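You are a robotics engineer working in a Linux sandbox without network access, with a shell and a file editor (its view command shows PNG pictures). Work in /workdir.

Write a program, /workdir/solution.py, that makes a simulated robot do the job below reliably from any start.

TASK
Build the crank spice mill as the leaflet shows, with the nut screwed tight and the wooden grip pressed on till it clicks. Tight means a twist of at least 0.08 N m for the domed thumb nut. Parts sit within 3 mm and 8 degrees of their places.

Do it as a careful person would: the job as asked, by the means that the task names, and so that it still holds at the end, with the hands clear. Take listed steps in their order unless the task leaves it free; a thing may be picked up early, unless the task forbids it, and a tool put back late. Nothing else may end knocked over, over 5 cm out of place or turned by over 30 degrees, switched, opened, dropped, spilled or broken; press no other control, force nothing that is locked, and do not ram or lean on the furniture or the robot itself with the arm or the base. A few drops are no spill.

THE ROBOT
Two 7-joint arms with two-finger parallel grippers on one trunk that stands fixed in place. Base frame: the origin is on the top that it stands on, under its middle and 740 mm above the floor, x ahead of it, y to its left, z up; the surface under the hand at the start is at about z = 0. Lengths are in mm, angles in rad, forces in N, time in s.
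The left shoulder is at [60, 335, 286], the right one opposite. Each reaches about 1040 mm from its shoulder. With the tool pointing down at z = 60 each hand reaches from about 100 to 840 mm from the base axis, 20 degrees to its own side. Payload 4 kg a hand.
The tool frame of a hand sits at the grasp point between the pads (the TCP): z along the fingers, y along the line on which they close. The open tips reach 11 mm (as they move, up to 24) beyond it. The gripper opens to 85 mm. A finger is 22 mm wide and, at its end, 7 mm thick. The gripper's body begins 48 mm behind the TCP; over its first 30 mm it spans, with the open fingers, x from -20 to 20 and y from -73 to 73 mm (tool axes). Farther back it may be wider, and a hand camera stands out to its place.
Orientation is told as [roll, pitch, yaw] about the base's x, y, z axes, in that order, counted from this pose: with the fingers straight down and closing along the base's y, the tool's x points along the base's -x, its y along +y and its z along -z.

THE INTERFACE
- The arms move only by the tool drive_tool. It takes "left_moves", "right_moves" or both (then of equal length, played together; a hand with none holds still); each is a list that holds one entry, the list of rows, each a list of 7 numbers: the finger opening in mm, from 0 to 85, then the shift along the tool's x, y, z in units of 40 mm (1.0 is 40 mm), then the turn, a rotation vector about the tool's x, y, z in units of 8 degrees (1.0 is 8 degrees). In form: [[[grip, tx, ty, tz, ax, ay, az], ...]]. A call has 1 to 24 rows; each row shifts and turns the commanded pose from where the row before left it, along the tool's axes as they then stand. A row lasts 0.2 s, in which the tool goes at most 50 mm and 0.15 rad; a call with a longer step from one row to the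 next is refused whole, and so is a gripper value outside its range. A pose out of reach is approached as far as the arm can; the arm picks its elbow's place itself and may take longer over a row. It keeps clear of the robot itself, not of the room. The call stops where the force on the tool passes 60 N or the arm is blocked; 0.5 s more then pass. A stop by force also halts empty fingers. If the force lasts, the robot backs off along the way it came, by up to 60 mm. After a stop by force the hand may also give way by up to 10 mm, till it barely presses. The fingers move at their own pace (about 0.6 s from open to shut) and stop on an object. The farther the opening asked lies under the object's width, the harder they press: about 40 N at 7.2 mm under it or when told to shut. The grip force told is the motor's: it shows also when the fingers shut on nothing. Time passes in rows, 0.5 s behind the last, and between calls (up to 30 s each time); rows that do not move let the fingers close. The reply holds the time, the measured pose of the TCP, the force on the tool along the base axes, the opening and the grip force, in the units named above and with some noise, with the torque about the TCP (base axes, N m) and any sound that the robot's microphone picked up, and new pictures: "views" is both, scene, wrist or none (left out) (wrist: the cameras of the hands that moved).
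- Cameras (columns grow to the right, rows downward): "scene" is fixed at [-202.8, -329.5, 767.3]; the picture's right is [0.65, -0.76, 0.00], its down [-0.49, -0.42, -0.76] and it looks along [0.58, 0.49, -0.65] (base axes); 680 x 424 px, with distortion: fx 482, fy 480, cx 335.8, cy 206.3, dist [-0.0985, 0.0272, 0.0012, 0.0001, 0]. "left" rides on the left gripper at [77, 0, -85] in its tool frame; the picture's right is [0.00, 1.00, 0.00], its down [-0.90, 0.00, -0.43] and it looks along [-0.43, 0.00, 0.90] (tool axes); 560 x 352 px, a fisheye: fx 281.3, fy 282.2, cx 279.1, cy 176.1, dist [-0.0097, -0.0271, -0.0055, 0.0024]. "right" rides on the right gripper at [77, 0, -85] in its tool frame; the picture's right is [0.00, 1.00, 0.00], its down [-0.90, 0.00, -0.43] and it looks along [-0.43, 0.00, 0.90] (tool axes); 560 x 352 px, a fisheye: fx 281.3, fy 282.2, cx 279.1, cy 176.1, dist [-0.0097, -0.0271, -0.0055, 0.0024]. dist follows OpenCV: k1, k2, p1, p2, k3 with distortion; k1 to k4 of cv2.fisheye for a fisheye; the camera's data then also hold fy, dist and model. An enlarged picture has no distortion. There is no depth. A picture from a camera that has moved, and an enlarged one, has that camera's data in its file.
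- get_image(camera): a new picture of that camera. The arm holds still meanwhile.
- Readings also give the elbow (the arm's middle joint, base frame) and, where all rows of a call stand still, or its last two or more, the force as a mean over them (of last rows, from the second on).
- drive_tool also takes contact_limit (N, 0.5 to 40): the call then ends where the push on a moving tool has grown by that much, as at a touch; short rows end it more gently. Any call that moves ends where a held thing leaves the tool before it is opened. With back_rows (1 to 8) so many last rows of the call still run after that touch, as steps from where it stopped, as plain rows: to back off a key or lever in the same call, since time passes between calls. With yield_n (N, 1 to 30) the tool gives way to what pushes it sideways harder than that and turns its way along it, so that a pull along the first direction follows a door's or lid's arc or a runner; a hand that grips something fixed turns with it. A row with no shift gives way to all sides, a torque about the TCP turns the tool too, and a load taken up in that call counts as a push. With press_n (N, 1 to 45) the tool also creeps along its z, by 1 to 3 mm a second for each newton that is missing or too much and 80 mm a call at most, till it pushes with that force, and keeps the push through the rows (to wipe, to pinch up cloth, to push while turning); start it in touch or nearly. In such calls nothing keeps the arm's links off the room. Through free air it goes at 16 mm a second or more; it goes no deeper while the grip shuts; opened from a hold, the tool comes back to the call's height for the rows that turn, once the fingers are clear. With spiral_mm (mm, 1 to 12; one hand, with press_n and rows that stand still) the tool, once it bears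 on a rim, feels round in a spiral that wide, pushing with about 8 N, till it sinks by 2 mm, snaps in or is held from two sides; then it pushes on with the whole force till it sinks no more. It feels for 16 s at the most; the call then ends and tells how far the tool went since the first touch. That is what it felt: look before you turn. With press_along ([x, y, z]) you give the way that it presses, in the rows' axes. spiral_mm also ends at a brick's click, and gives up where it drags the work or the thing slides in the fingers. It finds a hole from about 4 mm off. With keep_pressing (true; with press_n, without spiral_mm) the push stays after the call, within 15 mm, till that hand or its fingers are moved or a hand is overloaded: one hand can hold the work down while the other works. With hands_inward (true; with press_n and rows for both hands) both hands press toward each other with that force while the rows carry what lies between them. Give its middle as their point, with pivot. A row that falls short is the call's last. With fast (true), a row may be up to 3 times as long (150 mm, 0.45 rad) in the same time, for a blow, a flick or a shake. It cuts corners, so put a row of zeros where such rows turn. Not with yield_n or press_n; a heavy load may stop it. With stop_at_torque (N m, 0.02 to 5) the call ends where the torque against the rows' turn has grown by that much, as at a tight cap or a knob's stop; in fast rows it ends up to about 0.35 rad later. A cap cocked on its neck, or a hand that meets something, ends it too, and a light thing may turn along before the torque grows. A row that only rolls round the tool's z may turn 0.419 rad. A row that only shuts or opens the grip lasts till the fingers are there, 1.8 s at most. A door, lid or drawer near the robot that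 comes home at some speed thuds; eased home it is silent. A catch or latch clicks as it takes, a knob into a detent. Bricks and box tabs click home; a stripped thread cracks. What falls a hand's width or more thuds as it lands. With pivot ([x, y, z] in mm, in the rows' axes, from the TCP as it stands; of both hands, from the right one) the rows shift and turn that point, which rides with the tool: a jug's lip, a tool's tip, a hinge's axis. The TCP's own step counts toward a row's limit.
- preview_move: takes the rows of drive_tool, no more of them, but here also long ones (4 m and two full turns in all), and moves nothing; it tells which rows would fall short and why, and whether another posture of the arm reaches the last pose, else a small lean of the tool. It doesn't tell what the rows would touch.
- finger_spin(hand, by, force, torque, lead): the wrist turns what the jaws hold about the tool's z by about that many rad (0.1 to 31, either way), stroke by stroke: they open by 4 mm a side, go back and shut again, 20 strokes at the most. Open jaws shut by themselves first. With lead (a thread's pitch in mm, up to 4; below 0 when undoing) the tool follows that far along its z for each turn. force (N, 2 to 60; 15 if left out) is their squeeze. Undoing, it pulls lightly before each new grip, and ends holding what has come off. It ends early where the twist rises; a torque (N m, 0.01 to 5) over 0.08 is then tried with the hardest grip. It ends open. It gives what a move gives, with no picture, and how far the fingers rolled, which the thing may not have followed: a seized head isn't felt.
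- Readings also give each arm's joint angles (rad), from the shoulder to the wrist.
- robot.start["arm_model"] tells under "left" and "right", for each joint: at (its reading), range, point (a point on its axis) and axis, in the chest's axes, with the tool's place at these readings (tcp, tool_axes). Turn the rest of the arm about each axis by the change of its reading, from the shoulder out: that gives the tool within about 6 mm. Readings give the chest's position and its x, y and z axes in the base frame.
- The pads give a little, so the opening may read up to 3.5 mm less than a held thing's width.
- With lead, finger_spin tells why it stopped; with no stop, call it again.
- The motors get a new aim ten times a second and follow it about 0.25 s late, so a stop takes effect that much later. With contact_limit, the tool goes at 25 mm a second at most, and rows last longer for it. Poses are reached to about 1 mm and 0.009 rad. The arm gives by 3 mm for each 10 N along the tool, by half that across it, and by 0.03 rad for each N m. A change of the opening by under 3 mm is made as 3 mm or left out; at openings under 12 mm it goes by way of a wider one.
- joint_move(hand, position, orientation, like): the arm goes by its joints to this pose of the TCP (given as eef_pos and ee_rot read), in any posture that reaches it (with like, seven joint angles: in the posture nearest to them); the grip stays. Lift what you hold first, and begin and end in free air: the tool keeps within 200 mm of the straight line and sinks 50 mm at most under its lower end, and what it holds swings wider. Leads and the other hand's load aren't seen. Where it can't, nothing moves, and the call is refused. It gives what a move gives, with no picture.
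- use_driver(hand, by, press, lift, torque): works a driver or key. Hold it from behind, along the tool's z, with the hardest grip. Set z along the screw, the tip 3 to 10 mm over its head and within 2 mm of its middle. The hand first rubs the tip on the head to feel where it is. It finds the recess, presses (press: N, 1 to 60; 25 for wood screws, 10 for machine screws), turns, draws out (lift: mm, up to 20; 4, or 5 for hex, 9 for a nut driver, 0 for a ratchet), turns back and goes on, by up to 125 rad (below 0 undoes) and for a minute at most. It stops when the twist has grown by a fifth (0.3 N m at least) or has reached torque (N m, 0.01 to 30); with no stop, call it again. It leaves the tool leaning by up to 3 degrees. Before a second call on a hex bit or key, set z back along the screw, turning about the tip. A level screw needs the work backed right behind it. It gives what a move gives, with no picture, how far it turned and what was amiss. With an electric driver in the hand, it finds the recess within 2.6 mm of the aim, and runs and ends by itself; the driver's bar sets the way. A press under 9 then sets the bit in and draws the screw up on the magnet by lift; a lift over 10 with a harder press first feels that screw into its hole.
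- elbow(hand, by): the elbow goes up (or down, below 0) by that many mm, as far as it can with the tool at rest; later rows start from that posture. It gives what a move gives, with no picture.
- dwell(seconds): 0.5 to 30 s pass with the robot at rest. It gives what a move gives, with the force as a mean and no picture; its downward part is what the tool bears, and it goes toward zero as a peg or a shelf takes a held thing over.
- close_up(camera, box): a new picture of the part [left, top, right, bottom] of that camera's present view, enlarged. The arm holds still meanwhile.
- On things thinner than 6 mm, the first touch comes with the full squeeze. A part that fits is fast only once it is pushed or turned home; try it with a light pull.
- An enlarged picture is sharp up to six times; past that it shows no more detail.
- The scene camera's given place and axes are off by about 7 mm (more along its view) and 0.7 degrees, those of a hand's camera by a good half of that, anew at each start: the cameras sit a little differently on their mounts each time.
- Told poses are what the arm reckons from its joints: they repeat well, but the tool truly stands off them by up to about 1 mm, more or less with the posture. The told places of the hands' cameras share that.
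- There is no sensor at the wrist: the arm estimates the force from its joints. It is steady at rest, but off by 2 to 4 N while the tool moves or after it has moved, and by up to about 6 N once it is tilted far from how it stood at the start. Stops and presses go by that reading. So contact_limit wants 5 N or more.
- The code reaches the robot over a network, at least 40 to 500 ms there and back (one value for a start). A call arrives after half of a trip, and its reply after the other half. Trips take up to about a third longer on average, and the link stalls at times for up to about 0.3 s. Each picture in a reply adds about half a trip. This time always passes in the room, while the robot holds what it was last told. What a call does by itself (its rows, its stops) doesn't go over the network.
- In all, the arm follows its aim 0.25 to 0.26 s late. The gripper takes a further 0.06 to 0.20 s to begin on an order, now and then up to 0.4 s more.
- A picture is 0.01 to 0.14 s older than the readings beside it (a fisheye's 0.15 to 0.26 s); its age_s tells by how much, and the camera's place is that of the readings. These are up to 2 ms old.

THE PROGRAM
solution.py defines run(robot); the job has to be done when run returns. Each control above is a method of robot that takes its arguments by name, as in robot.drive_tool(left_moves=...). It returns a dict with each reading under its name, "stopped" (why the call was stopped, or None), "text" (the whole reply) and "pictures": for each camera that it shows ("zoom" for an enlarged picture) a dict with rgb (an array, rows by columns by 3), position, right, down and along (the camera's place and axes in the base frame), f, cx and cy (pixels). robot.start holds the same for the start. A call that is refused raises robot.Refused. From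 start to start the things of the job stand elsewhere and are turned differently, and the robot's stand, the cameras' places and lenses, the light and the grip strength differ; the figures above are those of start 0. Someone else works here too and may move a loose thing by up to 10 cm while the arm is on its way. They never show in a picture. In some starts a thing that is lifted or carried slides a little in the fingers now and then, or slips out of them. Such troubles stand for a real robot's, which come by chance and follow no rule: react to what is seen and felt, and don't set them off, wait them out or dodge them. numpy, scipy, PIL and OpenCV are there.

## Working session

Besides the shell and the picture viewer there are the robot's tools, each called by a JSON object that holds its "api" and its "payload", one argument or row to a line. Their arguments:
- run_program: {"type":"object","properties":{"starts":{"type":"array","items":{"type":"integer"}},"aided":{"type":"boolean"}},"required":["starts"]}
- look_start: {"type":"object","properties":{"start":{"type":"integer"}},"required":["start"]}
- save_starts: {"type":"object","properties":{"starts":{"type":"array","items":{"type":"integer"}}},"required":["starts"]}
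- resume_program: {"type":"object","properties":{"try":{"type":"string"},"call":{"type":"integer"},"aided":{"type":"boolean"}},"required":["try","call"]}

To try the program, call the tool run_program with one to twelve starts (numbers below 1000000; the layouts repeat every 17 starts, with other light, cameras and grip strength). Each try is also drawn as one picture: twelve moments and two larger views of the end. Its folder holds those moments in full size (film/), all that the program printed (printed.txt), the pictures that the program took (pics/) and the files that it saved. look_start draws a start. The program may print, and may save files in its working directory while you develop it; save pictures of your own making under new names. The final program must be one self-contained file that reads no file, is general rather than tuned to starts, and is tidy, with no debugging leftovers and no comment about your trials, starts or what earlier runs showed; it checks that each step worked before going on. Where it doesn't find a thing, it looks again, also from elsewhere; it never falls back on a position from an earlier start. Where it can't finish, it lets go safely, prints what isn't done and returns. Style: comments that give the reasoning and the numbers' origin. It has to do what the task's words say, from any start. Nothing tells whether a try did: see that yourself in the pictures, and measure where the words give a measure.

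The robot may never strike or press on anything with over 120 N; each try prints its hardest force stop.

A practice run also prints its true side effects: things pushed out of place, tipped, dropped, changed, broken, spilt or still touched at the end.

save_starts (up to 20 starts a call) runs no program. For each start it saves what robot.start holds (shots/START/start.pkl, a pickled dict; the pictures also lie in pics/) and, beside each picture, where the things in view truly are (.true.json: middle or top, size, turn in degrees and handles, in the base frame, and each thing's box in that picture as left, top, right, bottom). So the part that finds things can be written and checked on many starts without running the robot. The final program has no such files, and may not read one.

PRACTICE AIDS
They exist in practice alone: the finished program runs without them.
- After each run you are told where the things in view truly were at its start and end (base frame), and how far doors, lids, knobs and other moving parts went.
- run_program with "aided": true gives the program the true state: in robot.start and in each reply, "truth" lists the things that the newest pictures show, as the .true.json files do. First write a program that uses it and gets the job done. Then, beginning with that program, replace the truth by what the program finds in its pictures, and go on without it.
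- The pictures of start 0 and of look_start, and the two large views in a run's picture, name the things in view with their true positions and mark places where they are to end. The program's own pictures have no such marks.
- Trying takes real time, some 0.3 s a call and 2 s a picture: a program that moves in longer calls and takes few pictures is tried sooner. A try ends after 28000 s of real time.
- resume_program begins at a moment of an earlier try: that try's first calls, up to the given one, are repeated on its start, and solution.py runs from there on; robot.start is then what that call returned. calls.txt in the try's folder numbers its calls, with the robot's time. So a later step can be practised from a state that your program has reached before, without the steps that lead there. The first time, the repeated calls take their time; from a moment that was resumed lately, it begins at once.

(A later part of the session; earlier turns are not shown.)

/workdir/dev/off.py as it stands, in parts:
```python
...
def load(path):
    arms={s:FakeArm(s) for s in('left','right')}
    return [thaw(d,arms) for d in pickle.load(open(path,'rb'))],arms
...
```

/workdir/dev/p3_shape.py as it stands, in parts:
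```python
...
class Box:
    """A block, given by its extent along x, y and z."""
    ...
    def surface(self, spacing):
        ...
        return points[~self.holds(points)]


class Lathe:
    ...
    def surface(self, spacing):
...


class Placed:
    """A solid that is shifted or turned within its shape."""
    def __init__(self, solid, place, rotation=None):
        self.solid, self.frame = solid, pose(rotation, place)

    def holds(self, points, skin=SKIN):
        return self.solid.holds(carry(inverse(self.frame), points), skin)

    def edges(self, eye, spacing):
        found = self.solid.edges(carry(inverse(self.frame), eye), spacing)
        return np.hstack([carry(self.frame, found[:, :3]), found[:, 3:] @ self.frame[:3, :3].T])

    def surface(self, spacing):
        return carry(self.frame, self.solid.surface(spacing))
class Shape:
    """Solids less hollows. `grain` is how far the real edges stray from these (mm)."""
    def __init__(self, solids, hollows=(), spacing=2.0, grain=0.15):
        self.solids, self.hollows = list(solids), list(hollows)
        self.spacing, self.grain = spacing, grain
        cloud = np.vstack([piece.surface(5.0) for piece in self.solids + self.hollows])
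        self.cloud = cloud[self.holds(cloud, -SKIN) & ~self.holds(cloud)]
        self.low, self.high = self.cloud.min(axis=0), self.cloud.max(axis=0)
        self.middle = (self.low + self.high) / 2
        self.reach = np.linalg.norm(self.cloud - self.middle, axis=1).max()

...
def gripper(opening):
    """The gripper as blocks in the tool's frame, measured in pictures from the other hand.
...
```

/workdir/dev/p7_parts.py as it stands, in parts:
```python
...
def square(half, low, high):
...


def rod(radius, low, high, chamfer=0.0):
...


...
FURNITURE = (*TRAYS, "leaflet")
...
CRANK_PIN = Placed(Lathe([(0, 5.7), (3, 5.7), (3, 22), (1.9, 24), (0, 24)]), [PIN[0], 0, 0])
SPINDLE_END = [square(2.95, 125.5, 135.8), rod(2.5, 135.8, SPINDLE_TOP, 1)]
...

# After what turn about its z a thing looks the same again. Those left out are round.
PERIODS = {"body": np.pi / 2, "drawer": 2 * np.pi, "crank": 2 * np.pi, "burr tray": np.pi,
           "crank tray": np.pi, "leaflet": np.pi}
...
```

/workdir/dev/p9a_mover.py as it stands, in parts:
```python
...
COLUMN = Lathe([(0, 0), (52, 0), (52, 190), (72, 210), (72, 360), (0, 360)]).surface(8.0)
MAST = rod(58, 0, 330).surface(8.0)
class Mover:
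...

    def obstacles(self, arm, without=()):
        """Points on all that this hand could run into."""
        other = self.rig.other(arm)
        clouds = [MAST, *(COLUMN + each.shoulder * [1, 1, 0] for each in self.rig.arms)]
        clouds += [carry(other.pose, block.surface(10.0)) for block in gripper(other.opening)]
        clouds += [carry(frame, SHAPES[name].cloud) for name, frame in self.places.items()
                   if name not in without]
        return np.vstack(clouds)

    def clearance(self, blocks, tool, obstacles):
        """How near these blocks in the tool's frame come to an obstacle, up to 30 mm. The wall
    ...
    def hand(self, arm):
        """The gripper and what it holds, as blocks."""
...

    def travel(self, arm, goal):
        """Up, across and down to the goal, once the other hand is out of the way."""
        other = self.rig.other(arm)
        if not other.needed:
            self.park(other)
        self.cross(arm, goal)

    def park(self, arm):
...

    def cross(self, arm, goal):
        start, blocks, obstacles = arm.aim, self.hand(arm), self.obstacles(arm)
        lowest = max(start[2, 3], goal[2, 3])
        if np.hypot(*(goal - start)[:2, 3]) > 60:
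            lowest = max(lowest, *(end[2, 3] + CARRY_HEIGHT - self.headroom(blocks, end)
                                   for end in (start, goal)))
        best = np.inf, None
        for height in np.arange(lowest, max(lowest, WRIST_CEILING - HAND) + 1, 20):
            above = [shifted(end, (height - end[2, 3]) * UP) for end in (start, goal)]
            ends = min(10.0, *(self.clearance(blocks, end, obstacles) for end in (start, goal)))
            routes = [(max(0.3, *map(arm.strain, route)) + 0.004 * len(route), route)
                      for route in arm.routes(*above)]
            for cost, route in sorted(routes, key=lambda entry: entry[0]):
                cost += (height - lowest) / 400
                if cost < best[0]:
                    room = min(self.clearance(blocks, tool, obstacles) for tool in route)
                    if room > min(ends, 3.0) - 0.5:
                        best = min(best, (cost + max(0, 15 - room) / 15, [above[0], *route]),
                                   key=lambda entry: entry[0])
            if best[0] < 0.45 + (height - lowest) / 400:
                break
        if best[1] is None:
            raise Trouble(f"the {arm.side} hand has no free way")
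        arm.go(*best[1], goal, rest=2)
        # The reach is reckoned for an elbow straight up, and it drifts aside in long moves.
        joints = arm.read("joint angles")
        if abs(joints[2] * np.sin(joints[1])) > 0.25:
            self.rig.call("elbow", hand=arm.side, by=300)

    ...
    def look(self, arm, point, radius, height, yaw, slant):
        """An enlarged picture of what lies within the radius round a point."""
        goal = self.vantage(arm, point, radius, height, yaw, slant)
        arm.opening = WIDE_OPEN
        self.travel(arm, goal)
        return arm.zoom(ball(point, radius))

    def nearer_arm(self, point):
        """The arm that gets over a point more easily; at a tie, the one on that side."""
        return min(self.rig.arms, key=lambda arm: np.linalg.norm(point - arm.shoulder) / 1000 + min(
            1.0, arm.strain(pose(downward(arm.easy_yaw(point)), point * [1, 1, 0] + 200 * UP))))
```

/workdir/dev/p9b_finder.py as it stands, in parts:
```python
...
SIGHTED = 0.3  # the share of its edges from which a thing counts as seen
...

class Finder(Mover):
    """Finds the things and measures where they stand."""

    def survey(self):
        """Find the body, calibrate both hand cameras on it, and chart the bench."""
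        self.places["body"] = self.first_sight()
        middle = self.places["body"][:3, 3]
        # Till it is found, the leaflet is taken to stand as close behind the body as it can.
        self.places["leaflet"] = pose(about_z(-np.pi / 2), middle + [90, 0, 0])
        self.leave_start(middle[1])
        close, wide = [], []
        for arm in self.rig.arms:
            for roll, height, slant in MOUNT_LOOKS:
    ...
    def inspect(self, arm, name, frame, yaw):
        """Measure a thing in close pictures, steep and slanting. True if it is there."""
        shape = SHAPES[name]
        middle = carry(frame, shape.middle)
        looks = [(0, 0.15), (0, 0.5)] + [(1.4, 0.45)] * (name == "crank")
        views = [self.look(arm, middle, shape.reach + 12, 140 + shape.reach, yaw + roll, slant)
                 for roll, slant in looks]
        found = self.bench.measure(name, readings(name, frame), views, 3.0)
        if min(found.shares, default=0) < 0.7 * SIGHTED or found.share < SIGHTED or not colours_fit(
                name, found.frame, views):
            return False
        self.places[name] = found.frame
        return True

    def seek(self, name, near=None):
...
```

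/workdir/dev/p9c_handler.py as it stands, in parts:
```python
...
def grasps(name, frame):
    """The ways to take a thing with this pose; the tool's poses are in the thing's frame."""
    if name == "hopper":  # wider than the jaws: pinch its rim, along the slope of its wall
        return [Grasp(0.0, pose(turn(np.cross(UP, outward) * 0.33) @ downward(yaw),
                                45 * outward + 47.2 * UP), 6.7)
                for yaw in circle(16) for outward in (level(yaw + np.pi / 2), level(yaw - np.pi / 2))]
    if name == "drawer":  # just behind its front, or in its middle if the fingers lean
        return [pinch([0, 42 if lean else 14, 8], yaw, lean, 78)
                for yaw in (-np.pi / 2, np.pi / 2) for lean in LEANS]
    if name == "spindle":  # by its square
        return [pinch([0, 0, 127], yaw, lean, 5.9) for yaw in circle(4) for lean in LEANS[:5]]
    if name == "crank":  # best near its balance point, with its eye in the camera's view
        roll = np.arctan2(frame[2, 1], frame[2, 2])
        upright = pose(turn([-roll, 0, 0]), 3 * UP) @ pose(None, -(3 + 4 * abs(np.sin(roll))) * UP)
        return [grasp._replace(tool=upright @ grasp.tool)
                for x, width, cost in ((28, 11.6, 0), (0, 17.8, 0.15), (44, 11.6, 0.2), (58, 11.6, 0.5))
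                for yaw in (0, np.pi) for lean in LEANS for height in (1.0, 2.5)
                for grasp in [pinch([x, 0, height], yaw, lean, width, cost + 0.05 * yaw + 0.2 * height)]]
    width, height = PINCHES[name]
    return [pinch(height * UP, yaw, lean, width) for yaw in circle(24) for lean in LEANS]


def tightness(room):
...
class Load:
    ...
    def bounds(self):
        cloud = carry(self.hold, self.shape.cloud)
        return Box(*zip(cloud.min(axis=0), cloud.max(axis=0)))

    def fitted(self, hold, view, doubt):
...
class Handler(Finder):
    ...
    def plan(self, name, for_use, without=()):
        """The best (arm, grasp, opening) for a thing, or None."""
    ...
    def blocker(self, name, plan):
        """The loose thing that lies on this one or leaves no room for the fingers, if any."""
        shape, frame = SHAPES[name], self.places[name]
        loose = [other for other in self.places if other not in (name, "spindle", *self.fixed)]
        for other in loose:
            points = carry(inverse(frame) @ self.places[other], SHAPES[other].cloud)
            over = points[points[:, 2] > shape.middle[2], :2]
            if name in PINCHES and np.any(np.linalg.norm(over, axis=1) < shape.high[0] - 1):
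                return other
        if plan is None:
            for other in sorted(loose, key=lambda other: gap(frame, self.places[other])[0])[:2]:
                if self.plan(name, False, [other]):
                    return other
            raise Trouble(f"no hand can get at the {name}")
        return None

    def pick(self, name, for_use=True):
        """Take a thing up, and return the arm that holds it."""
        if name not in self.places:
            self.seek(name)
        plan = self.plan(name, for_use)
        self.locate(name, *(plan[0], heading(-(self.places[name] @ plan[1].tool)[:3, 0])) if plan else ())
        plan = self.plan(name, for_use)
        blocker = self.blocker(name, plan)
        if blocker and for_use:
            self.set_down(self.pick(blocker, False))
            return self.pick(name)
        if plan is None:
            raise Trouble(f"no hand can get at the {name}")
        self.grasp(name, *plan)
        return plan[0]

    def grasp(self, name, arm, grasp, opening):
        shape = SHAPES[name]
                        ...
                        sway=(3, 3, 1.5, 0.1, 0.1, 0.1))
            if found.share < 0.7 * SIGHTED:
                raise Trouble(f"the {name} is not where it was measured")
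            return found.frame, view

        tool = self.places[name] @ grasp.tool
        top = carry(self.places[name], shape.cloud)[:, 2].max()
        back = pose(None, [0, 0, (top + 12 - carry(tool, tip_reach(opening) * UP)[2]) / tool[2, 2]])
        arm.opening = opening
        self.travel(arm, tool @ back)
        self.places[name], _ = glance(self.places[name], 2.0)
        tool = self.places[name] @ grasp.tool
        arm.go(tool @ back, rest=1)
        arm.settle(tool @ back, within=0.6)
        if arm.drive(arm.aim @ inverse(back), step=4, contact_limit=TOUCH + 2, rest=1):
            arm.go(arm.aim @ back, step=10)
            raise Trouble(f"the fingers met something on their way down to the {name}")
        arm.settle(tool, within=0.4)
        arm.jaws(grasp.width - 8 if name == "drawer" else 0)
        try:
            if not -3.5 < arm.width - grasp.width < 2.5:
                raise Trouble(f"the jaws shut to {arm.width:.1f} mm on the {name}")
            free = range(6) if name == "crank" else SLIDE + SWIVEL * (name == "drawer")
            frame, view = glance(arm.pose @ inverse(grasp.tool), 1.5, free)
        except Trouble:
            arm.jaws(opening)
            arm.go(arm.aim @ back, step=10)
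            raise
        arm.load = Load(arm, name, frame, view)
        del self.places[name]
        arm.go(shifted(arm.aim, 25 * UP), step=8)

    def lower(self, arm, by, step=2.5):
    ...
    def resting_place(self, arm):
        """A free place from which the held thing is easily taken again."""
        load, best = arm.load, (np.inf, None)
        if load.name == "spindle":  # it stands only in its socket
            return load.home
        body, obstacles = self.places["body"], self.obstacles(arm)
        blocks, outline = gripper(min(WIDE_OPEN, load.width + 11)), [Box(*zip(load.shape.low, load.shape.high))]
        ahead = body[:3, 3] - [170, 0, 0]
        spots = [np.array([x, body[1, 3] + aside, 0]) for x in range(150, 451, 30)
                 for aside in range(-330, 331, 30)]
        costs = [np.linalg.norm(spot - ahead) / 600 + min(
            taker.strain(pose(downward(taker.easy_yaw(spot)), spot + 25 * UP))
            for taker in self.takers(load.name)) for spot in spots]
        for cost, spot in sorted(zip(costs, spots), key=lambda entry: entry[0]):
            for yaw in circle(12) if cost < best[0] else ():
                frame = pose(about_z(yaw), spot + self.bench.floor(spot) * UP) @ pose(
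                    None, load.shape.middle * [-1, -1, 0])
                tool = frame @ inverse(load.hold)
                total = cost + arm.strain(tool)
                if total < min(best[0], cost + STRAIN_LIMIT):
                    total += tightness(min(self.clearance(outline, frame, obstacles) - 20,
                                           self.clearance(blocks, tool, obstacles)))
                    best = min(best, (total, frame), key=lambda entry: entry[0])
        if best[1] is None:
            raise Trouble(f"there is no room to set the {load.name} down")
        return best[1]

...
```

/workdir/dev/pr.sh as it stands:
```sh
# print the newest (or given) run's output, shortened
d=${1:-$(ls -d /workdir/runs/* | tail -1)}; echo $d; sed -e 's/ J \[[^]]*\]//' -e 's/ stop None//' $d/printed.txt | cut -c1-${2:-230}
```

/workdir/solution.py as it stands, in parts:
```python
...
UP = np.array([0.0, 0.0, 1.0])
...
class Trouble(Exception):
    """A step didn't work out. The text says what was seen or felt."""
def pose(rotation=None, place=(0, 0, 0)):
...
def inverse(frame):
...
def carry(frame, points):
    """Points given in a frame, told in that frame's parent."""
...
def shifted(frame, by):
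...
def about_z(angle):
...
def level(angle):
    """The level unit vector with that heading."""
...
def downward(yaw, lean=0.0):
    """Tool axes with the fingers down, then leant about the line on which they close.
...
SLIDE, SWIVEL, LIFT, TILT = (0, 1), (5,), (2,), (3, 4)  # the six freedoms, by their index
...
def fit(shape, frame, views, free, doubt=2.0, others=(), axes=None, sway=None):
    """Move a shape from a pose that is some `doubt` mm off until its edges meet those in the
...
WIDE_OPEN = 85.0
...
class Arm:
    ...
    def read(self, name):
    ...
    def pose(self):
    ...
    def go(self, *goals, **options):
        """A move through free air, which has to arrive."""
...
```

```bash
cd /workdir; tac runs/011*/solution.py | awk '{print} /^def run/{exit}' | tac | cut -c1-240; sh dev/pr.sh runs/011_start0 200 | head -50; tac runs/008*/solution.py | awk '{print} /^def run/{exit}' | tac | cut -c1-240
```

```text
def run(robot):
    rig=setup(robot); L,R=rig.left,rig.right
    c=np.array([433.4,170.7,0]); top=c+UP*197.5
    F=pose(None,[382.8,488.8,4])
    yaw=-1.8; side=level(yaw+np.pi/2)
    tool=pose(turn(np.cross(UP,side)*np.radians(19))@downward(yaw),F[:3,3]+side*45+UP*47.2)
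    L.jaws(22); back=tool@pose(None,[0,0,-40]); L.travel(back); L.settle(back); print(L.drive(tool,step=5,contact_limit=8,rest=1)); L.settle(tool); show(L,'down')
    L.jaws(0); show(L,'shut'); G=inverse(L.pose)@F
    L.go(shifted(L.aim,UP*30),step=10,rest=1); show(L,'lifted'); G=inhand(L,'hopper',G,(0,1,2,3,4)); truth(rig,'hopper')
    L.go(shifted(L.aim,UP*190))
    thread_on(L,R,'hopper',G,top,86,-1.8,c)
    L.jaws(17); watch(R,top-UP*30,70,'w'); L.go(L.aim@pose(None,[0,0,-45]),step=10); L.go(shifted(L.aim,UP*70)); truth(rig,'hopper','spindle','body')
    # swap roles
    R.travel(pose(downward(2.0),[300,-60,200]),200)
    L.travel(L.looking_at(c+UP*170,270,-1.57,1.45,-1.1),250)
    for name,xy,tip,wd,seat in (('cover',(260,6),15.5,24,130),('collar',(367,25),2.5,18,156),('setting ring',(363,-30),2,35,168)):
        R.jaws(wd+14)
        F=measure(R,name,pose(None,[*xy,4]),3.3,SLIDE+LIFT,d=200,h=150,doubt=3)
        take(R,F@pose(downward(3.3),[0,0,tip+tip_reach(wd)]),wd+14,name); G=inverse(R.pose)@F
        R.go(shifted(R.aim,UP*30),rest=1); G=inhand(R,name,G)
        thread_on(R,L,name,G,top,seat,3.6,c)
        R.jaws(wd+10); R.go(shifted(R.aim,UP*(240-R.aim[2,3]))); truth(rig,name,'spindle','body')
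runs/011_start0
None
down l t 257.9 pos [427.0, 478.9, 50.9] lag [ 0.6 -0.1  0.4] rot [-0.332, -0.002, -1.796] F [-0.9, -3.1, 2.2] T [0.49, -0.13, -0.14] w 22.9 gf 0.0
shut l t 259.2 pos [426.8, 478.9, 51.1] lag [ 0.4 -0.1  0.6] rot [-0.335, 0.0, -1.796] F [-1.3, -3.4, 2.1] T [0.63, 0.03, -0.14] w 6.7 gf 40.0
lifted l t 260.7 pos [427.0, 478.8, 80.7] lag [ 0.6 -0.2  0.2] rot [-0.33, -0.002, -1.796] F [0.6, -4.1, -2.7] T [0.56, 0.19, -0.2] w 6.7 gf 39.1
inhand hopper [0.12 0.22 0.29] [-0.39  0.08  0.14] [0.67]
   truth brass hopper [383.0, 489.0, 58.0] -95.0 0 [33.0, 84.0]
   truth hopper cover [260.0, 6.0, 17.0] -94.0 0 [4.0, 30.0]
inhand hopper [ 0.06  0.06 -0.02] [ 0.  0. -0.] [0.65]
tip [432.09 169.75  50.9 ] [  0.     0.   -80.98] [0.61]
hopper mid l t 287.9 pos [397.2, 198.2, 142.8] lag [0. 0. 0.] rot [-0.338, 0.007, 0.895] F [-2.7, -2.9, 0.1] T [0.49, -0.26, 0.27] w 6.7 gf 39.4 stop stopped in row 21 (left hand): the force on the to
foot [432.11 169.61  96.11]
   truth mill body [433.0, 171.0, 43.0] -81.0 0 [0.0, 86.0]
   truth burr spindle [433.0, 170.0, 125.0] -81.0 0 [51.0, 198.0]
   truth brass hopper [433.0, 170.0, 111.0] 60.0 0 [86.0, 136.0]
   truth hopper cover [260.0, 6.0, 17.0] -94.0 0 [4.0, 30.0]
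measure cover [260.15   6.03   4.32] [0. 0. 0.] [0.86 0.72]
None
cover down r t 324.8 pos [260.1, 6.2, 43.3] lag [-0.1  0.1 -0.1] rot [0.0, 0.0, -2.986] F [-0.5, -1.1, 1.9] T [0.04, -0.16, 0.03] w 38.5 gf 0.0
cover shut r t 326.1 pos [260.1, 6.1, 43.2] lag [-0.1  0.  -0.2] rot [0.0, 0.0, -2.977] F [0.3, -1.7, 2.3] T [0.16, -0.01, 0.03] w 0.0 gf 32.1
inhand cover [ 0.02 -1.4   0.  ] [0. 0. 0.] [0.04]
inhand cover [-0.   -0.14  0.  ] [0. 0. 0.] [0.1]
tip [434.22 171.18  50.9 ] [  0.     0.   -81.01] [0.66]
cover mid r t 342.8 pos [433.6, 173.0, 221.7] lag [0. 0. 0.] rot [-0.002, 0.004, -2.355] F [0.3, -1.1, 2.7] T [0.06, 0.06, -0.03] w 0.0 gf 32.5 stop stopped in row 11 (right hand): the force on the to
foot [434.65 171.9  182.81]
   truth mill body [433.0, 171.0, 43.0] -81.0 0 [0.0, 86.0]
   truth burr spindle [433.0, 170.0, 125.0] -81.0 0 [51.0, 198.0]
   truth hopper cover [293.0, -57.0, 17.0] -92.0 0 [4.0, 30.0]
measure collar [366.94  24.52   5.08] [0. 0. 0.] [0.89 0.84]
None
collar down r t 370.7 pos [367.2, 23.9, 31.8] lag [ 0.  -0.7  0.4] rot [0.0, 0.0, -2.99] F [0.2, -1.6, -2.0] T [0.17, 0.0, -0.01] w 30.7 gf 0.1
collar shut r t 371.7 pos [367.2, 23.9, 31.6] lag [ 0.  -0.7  0.2] rot [0.0, 0.0, -2.99] F [0.4, -1.8, -2.1] T [0.19, 0.02, 0.0] w 17.8 gf 39.9
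inhand collar [-0.07 -0.71 -0.  ] [0. 0. 0.] [0.8]
inhand collar [ 0.01 -0.01  0.  ] [-0.  0. -0.] [0.8]
tip [432.67 170.93  50.9 ] [  0.    0.  -78.8] [0.8]
collar mid r t 391.0 pos [432.8, 170.8, 187.6] lag [0.1 0.1 0.7] rot [0.0, -0.002, -2.379] F [0.3, -2.3, 1.7] T [0.17, -0.01, 0.06] w 17.8 gf 39.8
collar in r t 393.3 pos [433.0, 171.0, 182.2] lag [0.3 0.3 1.3] rot [0.0, -0.002, -2.379] F [-0.9, -1.2, 1.6] T [0.08, -0.27, 0.01] w 17.8 gf 39.6
foot [432.76 170.69 155.68]
   truth mill body [433.0, 171.0, 43.0] -81.0 0 [0.0, 86.0]
   truth burr spindle [433.0, 170.0, 125.0] -81.0 0 [51.0, 198.0]
   truth spacer collar [433.0, 171.0, 97.0] -69.0 0 [91.0, 103.0]
measure setting ring [363.08 -30.42   4.1 ] [0. 0. 0.] [0.71 0.71]
None
setting ring down r t 411.0 pos [363.2, -30.3, 28.7] lag [ 0.1  0.1 -0. ] rot [-0.002, -0.002, -2.981] F [-0.6, -2.0, 1.5] T [0.27, -0.11, 0.0] w 49.6 gf 0.0
setting ring shut r t 412.8 pos [363.3, -30.2, 29.0] lag [0.2 0.2 0.3] rot [-0.002, -0.002, -2.981] F [-0.6, -2.0, 1.6] T [0.27, -0.11, 0.0] w 35.1 gf 39.8
inhand setting ring [-0.33  0.1   0.  ] [-0.  0. -0.] [0.75]
inhand setting ring [-0.02  0.05  0.  ] [0. 0. 0.] [0.75]
tip [432.7  169.87  50.9 ] [  0.     0.   -78.14] [0.8]
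setting ring mid r t 429.2 pos [433.0, 170.4, 196.1] lag [-0.5 -0.  -0.6] rot [0.001, -0.002, -2.367] F [-1.8, -1.6, -0.6] T [0.21, -0.26, 0.08] w 34.8 gf 39.4
setting ring in r t 431.5 pos [433.3, 170.6, 189.8] lag [-0.2  0.2 -0.9] rot [0.001, -0.002, -2.367] F [0.0, -1.8, 0.9] T [0.21, 0.02, 0.08] w 34.8 gf 39.8
def run(robot):
    rig=setup(robot); L,R=rig.left,rig.right
    for a in rig.arms: a.go(shifted(a.aim,UP*(250-a.aim[2,3])))
    rz=lambda d:about_z(np.radians(d))
    B=measure(L,'body',pose(rz(-81),[433,171,0]),-1.0,SLIDE+SWIVEL+LIFT,d=270)
    c=B[:3,3]
    R.travel(R.looking_at(c+UP*90,330,1.2,1.3,-.9),250); show(R,'watcher')
    # drawer
    F=measure(L,'drawer',pose(rz(-94),[266,397,4])@pose(None,[0,-30,0]),np.pi-.07,SLIDE+SWIVEL+LIFT,d=240)
    g=pose(downward(-np.pi/2),[0,15,8+tip_reach(78)])
    take(L,F@g,85,'drawer',up=50,squeeze=70); G=inverse(L.pose)@F
    L.go(shifted(L.aim,UP*60),rest=1); G=inhand(L,'drawer',G,(0,1,2,3,4,5))
    at=lambda y,z:B@pose(None,[0,y,z])@inverse(G)
    L.travel(at(-50-86-8,14),130); L.settle(at(-50-86-8,14)); show(L,'before'); watch(R,c+[-70,0,40],110,'w')
    print(L.drive(at(-95,14),step=3,contact_limit=6,rest=1)); show(L,'in'); watch(R,c+[-70,0,40],110,'w')
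    lower(L,1.5,'set'); L.jaws(85); L.go(shifted(L.aim,UP*60)); L.jaws(0); truth(rig,'drawer','body')
    p=lambda y:B@pose(downward(-np.pi/2),[0,y,24+23.5])
    L.travel(p(-95-26-11-10)); print(L.drive(p(-50-26-11+1),step=3,contact_limit=6,rest=2)); show(L,'pushed'); print(L.rig.reading['text'][-300:]); watch(R,c+[-70,0,40],110,'w')
    L.go(p(-100)); L.go(shifted(L.aim,UP*100)); truth(rig,'drawer','body'); L.jaws(70)
    # ring
    B=measure(L,'body',B,-1.8,SLIDE+SWIVEL+LIFT,d=270)
    F=measure(L,'ring burr',pose(None,[274,537,4]),-1.8,SLIDE+LIFT)
    take(L,F@pose(downward(-1.8),[0,0,20.5+tip_reach(52)]),66,'ring'); G=inverse(L.pose)@F
    L.go(shifted(L.aim,UP*60),rest=1); G=inhand(L,'ring burr',G)
    goal=pose(None,B[:3,3]+UP*90)@inverse(G)
    L.travel(goal,170); L.settle(goal); G=inhand(L,'ring burr',G); watch(R,c+UP*110,70,'w')
    lower(L,23,'ring in'); watch(R,c+UP*110,70,'w'); L.jaws(62); L.go(shifted(L.aim,UP*80)); truth(rig,'burr','body')
    # spindle
    F=measure(L,'spindle',pose(rz(-94),[445,384,5]),np.radians(-94),SLIDE+SWIVEL+TILT,slants=(.35,.6),d=280,h=220)
    take(L,F@pose(downward(0),[0,0,127+tip_reach(6)]),24,'spindle',up=40); G=inverse(L.pose)@F
    L.go(shifted(L.aim,UP*30),step=10,rest=1); show(L,'lifted'); G=inhand(L,'spindle',G,(0,1,3,4))
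    goal=pose(rz(-81),B[:3,3]+UP*104)@inverse(G)
    L.travel(goal); L.settle(goal); G=inhand(L,'spindle',G,(0,1,3,4)); watch(R,c+UP*120,30,'stub'); watch(R,c+UP*260,80,'w')
    lower(L,40,'spindle mid',step=3); lower(L,18,'spindle in',step=1); print('foot',(L.pose@G)[:3,3]); watch(R,c+UP*150,90,'w')
    L.jaws(20); L.go(shifted(L.aim,UP*50),rest=1); truth(rig,'burr','body'); watch(R,c+UP*150,90,'w')
    F=measure(L,'hopper',pose(None,[383,489,4]),-1.8,SLIDE+LIFT,d=250,h=250); show(L,'end')
```

```bash
cd /workdir/dev; python3 - <<'EOF'
import re
def sub(f,a,b,n=1):
    s=open(f).read(); assert s.count(a)>=1,(f,a); open(f,'w').write(s.replace(a,b) if n==0 else s.replace(a,b,n))
sub('p3_shape.py','''        self.solid, self.frame = solid, pose(rotation, place)

''','''        self.solid, self.frame = solid, pose(rotation, place)

    @property
    def corners(self):
        return carry(self.frame, self.solid.corners)

    def distance(self, points):
        return self.solid.distance(carry(inverse(self.frame), points))

''')
sub('p3_shape.py','''        self.middle = (self.low + self.high) / 2
''','''        self.box, self.middle = Box(*zip(self.low, self.high)), (self.low + self.high) / 2
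''')
sub('p7_parts.py','''
# After what turn''','''# Two details that are measured by themselves, from close up.
TIP = Shape([rod(4, 100, 125.5, 1), *SPINDLE_END], spacing=0.6)
CRANK_END = Shape([Box((50, 85.8), (-5.8, 5.8), (0.3, 5.7)), CRANK_PIN], spacing=0.7)

# After what turn''')
# mover
sub('p9a_mover.py','''        other = self.rig.other(arm)
        clouds = [MAST, *(COLUMN + each.shoulder * [1, 1, 0] for each in self.rig.arms)]
        clouds += [carry(other.pose, block.surface(10.0)) for block in gripper(other.opening)]
''','''        other = self.rig.other(arm)
        clouds = [MAST, *(COLUMN + each.shoulder * [1, 1, 0] for each in self.rig.arms)]
        if other.needed or at_once:
            clouds += [carry(other.pose, block.surface(10.0)) for block in self.hand(other)]
''')
sub('p9a_mover.py','''    def obstacles(self, arm, without=()):
        """Points on all that this hand could run into."""''','''    def obstacles(self, arm, without=(), at_once=False):
        """Points on all that this hand could run into. In plans the other hand counts only
        if it has to stay; else it makes way in time."""''')
sub('p9a_mover.py','self.hand(arm), self.obstacles(arm)','self.hand(arm), self.obstacles(arm, at_once=True)')
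sub('p9a_mover.py','''            ends = min(10.0, *(self.clearance(blocks, end, obstacles) for end in (start, goal)))
''','')
sub('p9a_mover.py','if room > min(ends, 3.0) - 0.5:','if room > 1.0:')
sub('p9a_mover.py','''        arm.opening = WIDE_OPEN
        self.travel(arm, goal)
        return arm.zoom''','''        self.travel(arm, goal, WIDE_OPEN)
        return arm.zoom''')
sub('p9a_mover.py','''    def travel(self, arm, goal):
        """Up, across and down to the goal, once the other hand is out of the way."""
        other = self.rig.other(arm)
        if not other.needed:
            self.park(other)
        self.cross(arm, goal)
''','''    def travel(self, arm, goal, opening=None):
        """Up, across and down to the goal, once the other hand is out of the way."""
        other = self.rig.other(arm)
        if not other.needed:
            self.park(other)
        self.cross(arm, goal, opening)
''')
sub('p9a_mover.py','''    def cross(self, arm, goal):
        start,''','''    def cross(self, arm, goal, opening=None):
        """Empty jaws go to the new opening on the way across, when they are clear."""
        start,''')
sub('p9a_mover.py','''        lowest = max(start[2, 3], goal[2, 3])
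''','''        opening = arm.opening if arm.load or opening is None else opening
        blocks = blocks + gripper(opening) * (opening != arm.opening)
        lowest = max(start[2, 3], goal[2, 3])
''')
sub('p9a_mover.py','''        arm.go(*best[1], goal, rest=2)
''','''        if opening != arm.opening and best[1][0][2, 3] > start[2, 3] + 1:
            arm.go(best[1][0])
        arm.opening = opening
        arm.go(*best[1], goal, rest=2)
''')
sub('p9a_mover.py','''        """The arm that gets over a point more easily; at a tie, the one on that side."""
        return min(self.rig.arms, key''','''        """The empty arm that gets over a point more easily; at a tie, the one on that side."""
        return min((arm for arm in self.rig.arms if not arm.load), key''')
sub('p9b_finder.py','''        arm.opening = WIDE_OPEN
        self.travel(arm, goal)
''','''        self.travel(arm, goal, WIDE_OPEN)
''')
sub('p9b_finder.py','''        self.places[name] = found.frame
        return True
''','''        if name == "spindle":
            view = self.look(arm, carry(found.frame, 132 * UP), 22, 135, yaw, 0.5)
            found = fit_tip(found.frame, view)
        self.note(name, found.frame)
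        return True

    def note(self, name, frame):
        """Record a thing's pose; what has been built onto the body goes along with it."""
        if name == "body":
            for part in self.built:
                self.places[part] = frame @ inverse(self.places["body"]) @ self.places[part]
        self.places[name] = frame
''')
sub('p9b_finder.py','''

class Finder(Mover):
    """Finds the things and measures where they stand."""
''','''

def fit_tip(frame, view, others=()):
    """The pose of an upright spindle by its tip, with the turn of its square."""
    found = max((fit(TIP, frame @ pose(about_z(yaw)), [view], SLIDE + SWIVEL, 2.0, others)
                 for yaw in (0, -np.pi / 6, np.pi / 6)), key=lambda found: found.share)
    if found.share < SIGHTED:
        raise Trouble("the spindle's tip doesn't show where it should")
    return found


class Finder(Mover):
    """Finds the things and measures where they stand."""

    def __init__(self, robot):
        super().__init__(robot)
        self.built = []  # the parts that are on the mill
''')
# handler
sub('p9c_handler.py','''        cloud = carry(self.hold, self.shape.cloud)
        return Box(*zip(cloud.min(axis=0), cloud.max(axis=0)))
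''','''        return Placed(self.shape.box, self.hold[:3, 3], self.hold[:3, :3])
''')
sub('p9c_handler.py','''    if name == "drawer":  # just''','''    if name == "body":  # between the hole in its top and one of its sides
        return [Grasp(0.0, pose(downward(side + yaw), 37.2 * level(side) + 98 * UP), 33.6)
                for side in circle(4) for yaw in (-np.pi / 2, np.pi / 2)]
    if name == "drawer":  # just''')
sub('p9c_handler.py','''(name, "spindle", *self.fixed)]''','''(name, "spindle", "body", *FURNITURE, *self.built)]''')
sub('p9c_handler.py','''        self.grasp(name, *plan)
        return plan[0]
''','''        self.grasp(name, *plan)
        plan[0].go(shifted(plan[0].aim, 25 * UP), step=8)
        return plan[0]
''')
sub('p9c_handler.py','''        del self.places[name]
        arm.go(shifted(arm.aim, 25 * UP), step=8)
''','''        del self.places[name]
''')
sub('p9c_handler.py','''        arm.opening = opening
        self.travel(arm, tool @ back)
''','''        self.travel(arm, tool @ back, opening)
''')
sub('p9c_handler.py','''            free = range(6) if name == "crank" else SLIDE + SWIVEL * (name == "drawer")
''','''            free = {"crank": range(6), "spindle": SLIDE + TILT, "drawer": SLIDE + SWIVEL,
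                    "body": SLIDE + SWIVEL}.get(name, SLIDE)
''')
sub('p9c_handler.py','''        blocks, outline = gripper(min(WIDE_OPEN, load.width + 11)), [Box(*zip(load.shape.low, load.shape.high))]
''','''        if load.name != "drawer" and "drawer" not in self.built:
            obstacles = np.vstack([obstacles, carry(self.site, RUN_UP.surface(15.0))])
        blocks, outline = gripper(min(WIDE_OPEN, load.width + 11)), [load.shape.box]
''')
sub('p9c_handler.py','''
Grasp =''','''RUN_UP = Box((-60, 60), (-195, 0), (6, 60))  # the room that the drawer needs before the body

Grasp =''')
EOF
grep -n "35.6\|89" ../runs/00[3-7]*/solution.py | grep -i "downward" | cut -c1-260
```

```text
../runs/006_start1/solution.py:394:        g=pose(downward(ty),c+level(side)*35.6+UP*(68+21))
```

```bash
cd /workdir; cat /tmp/t8.py; OMP_NUM_THREADS=1 python3 /tmp/t8.py 17 22 28 2>&1 | cut -c1-200; (OMP_NUM_THREADS=1 python3 /tmp/t6.py 17 18 19 20 21 22 23 24 25 26 27 28 29 30 31 32 33 > /tmp/t6.out 2>&1 &)
```

```text
exec(open('/workdir/dev/off.py').read())
for s in map(int,sys.argv[1:]):
    V,arms,T=calibrated(s); t0=time.time(); by=T['body']['centre'][1]
    ch=Chart([v for v in V if v.tag=='survey' or v.tag=='start' and v.arm],(-50,by-440),(720,by+480))
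    B=Bench(); B.places['body']=true_frame('body',T['body'])
    for n in TRAYS: B.places[n]=B.sightings(n,ch)[0].frame
    F=true_frame('leaflet',T['leaflet']); print(s,T['leaflet']['centre'],T['leaflet']['yaw'],T['leaflet']['size'],desc(B.places['crank tray']))
    for sc,g in list(ch.guesses(SHAPES['leaflet'],stances('leaflet'),np.pi))[:2]: print('  g',round(sc,2),desc(g))
    for g in B.sightings('leaflet',ch)[:2]: print('   ',desc(g.frame),g.shares)
17 [624.0, 164.0, 133.0] -90.0 [420.0, 193.0, 265.0] [338.17 -28.99   0.  ] [  0.     0.   -93.61]
  g 0.46 [526.42 165.81   0.  ] [  0.     0.   -91.09]
  g 0.38 [319.43  69.14   0.  ] [ 0.    0.   -4.66]
    [527.82 162.91   0.  ] [  0.     0.   -89.98] [0.49 0.43 0.35 0.57]
    [318.91  70.21   0.  ] [ 0.   0.  -4.2] [0.38 0.11 0.35 0.25]
22 [542.0, 194.0, 133.0] -91.0 [420.0, 193.0, 265.0] [274.76 -35.9    0.  ] [  0.   0. -90.]
  g 0.49 [449.92 193.31   0.  ] [  0.     0.   -91.09]
  g 0.38 [436.54 -51.24   0.  ] [  0.     0.   -93.56]
    [446.07 196.3    0.  ] [  0.     0.   -91.62] [0.43 0.73 0.61 0.51]
    [434.98 -50.93   0.  ] [  0.     0.   -93.72] [0.24 0.54 0.21 0.46]
28 [586.0, 40.0, 133.0] -90.0 [420.0, 193.0, 265.0] [ 325.99 -183.74   -0.  ] [  0.     0.   -90.04]
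  g 0.52 [490.42  40.81   0.  ] [  0.     0.   -91.09]
  g 0.4 [280.   -85.41   0.  ] [  0.   0. 180.]
    [490.    40.54   0.  ] [  0.     0.   -89.93] [0.38 0.41 0.49 0.59]
    [490.52 -50.5   -0.  ] [  0.     0.   -89.91] [0.14 0.14 0.21 0.59]
```

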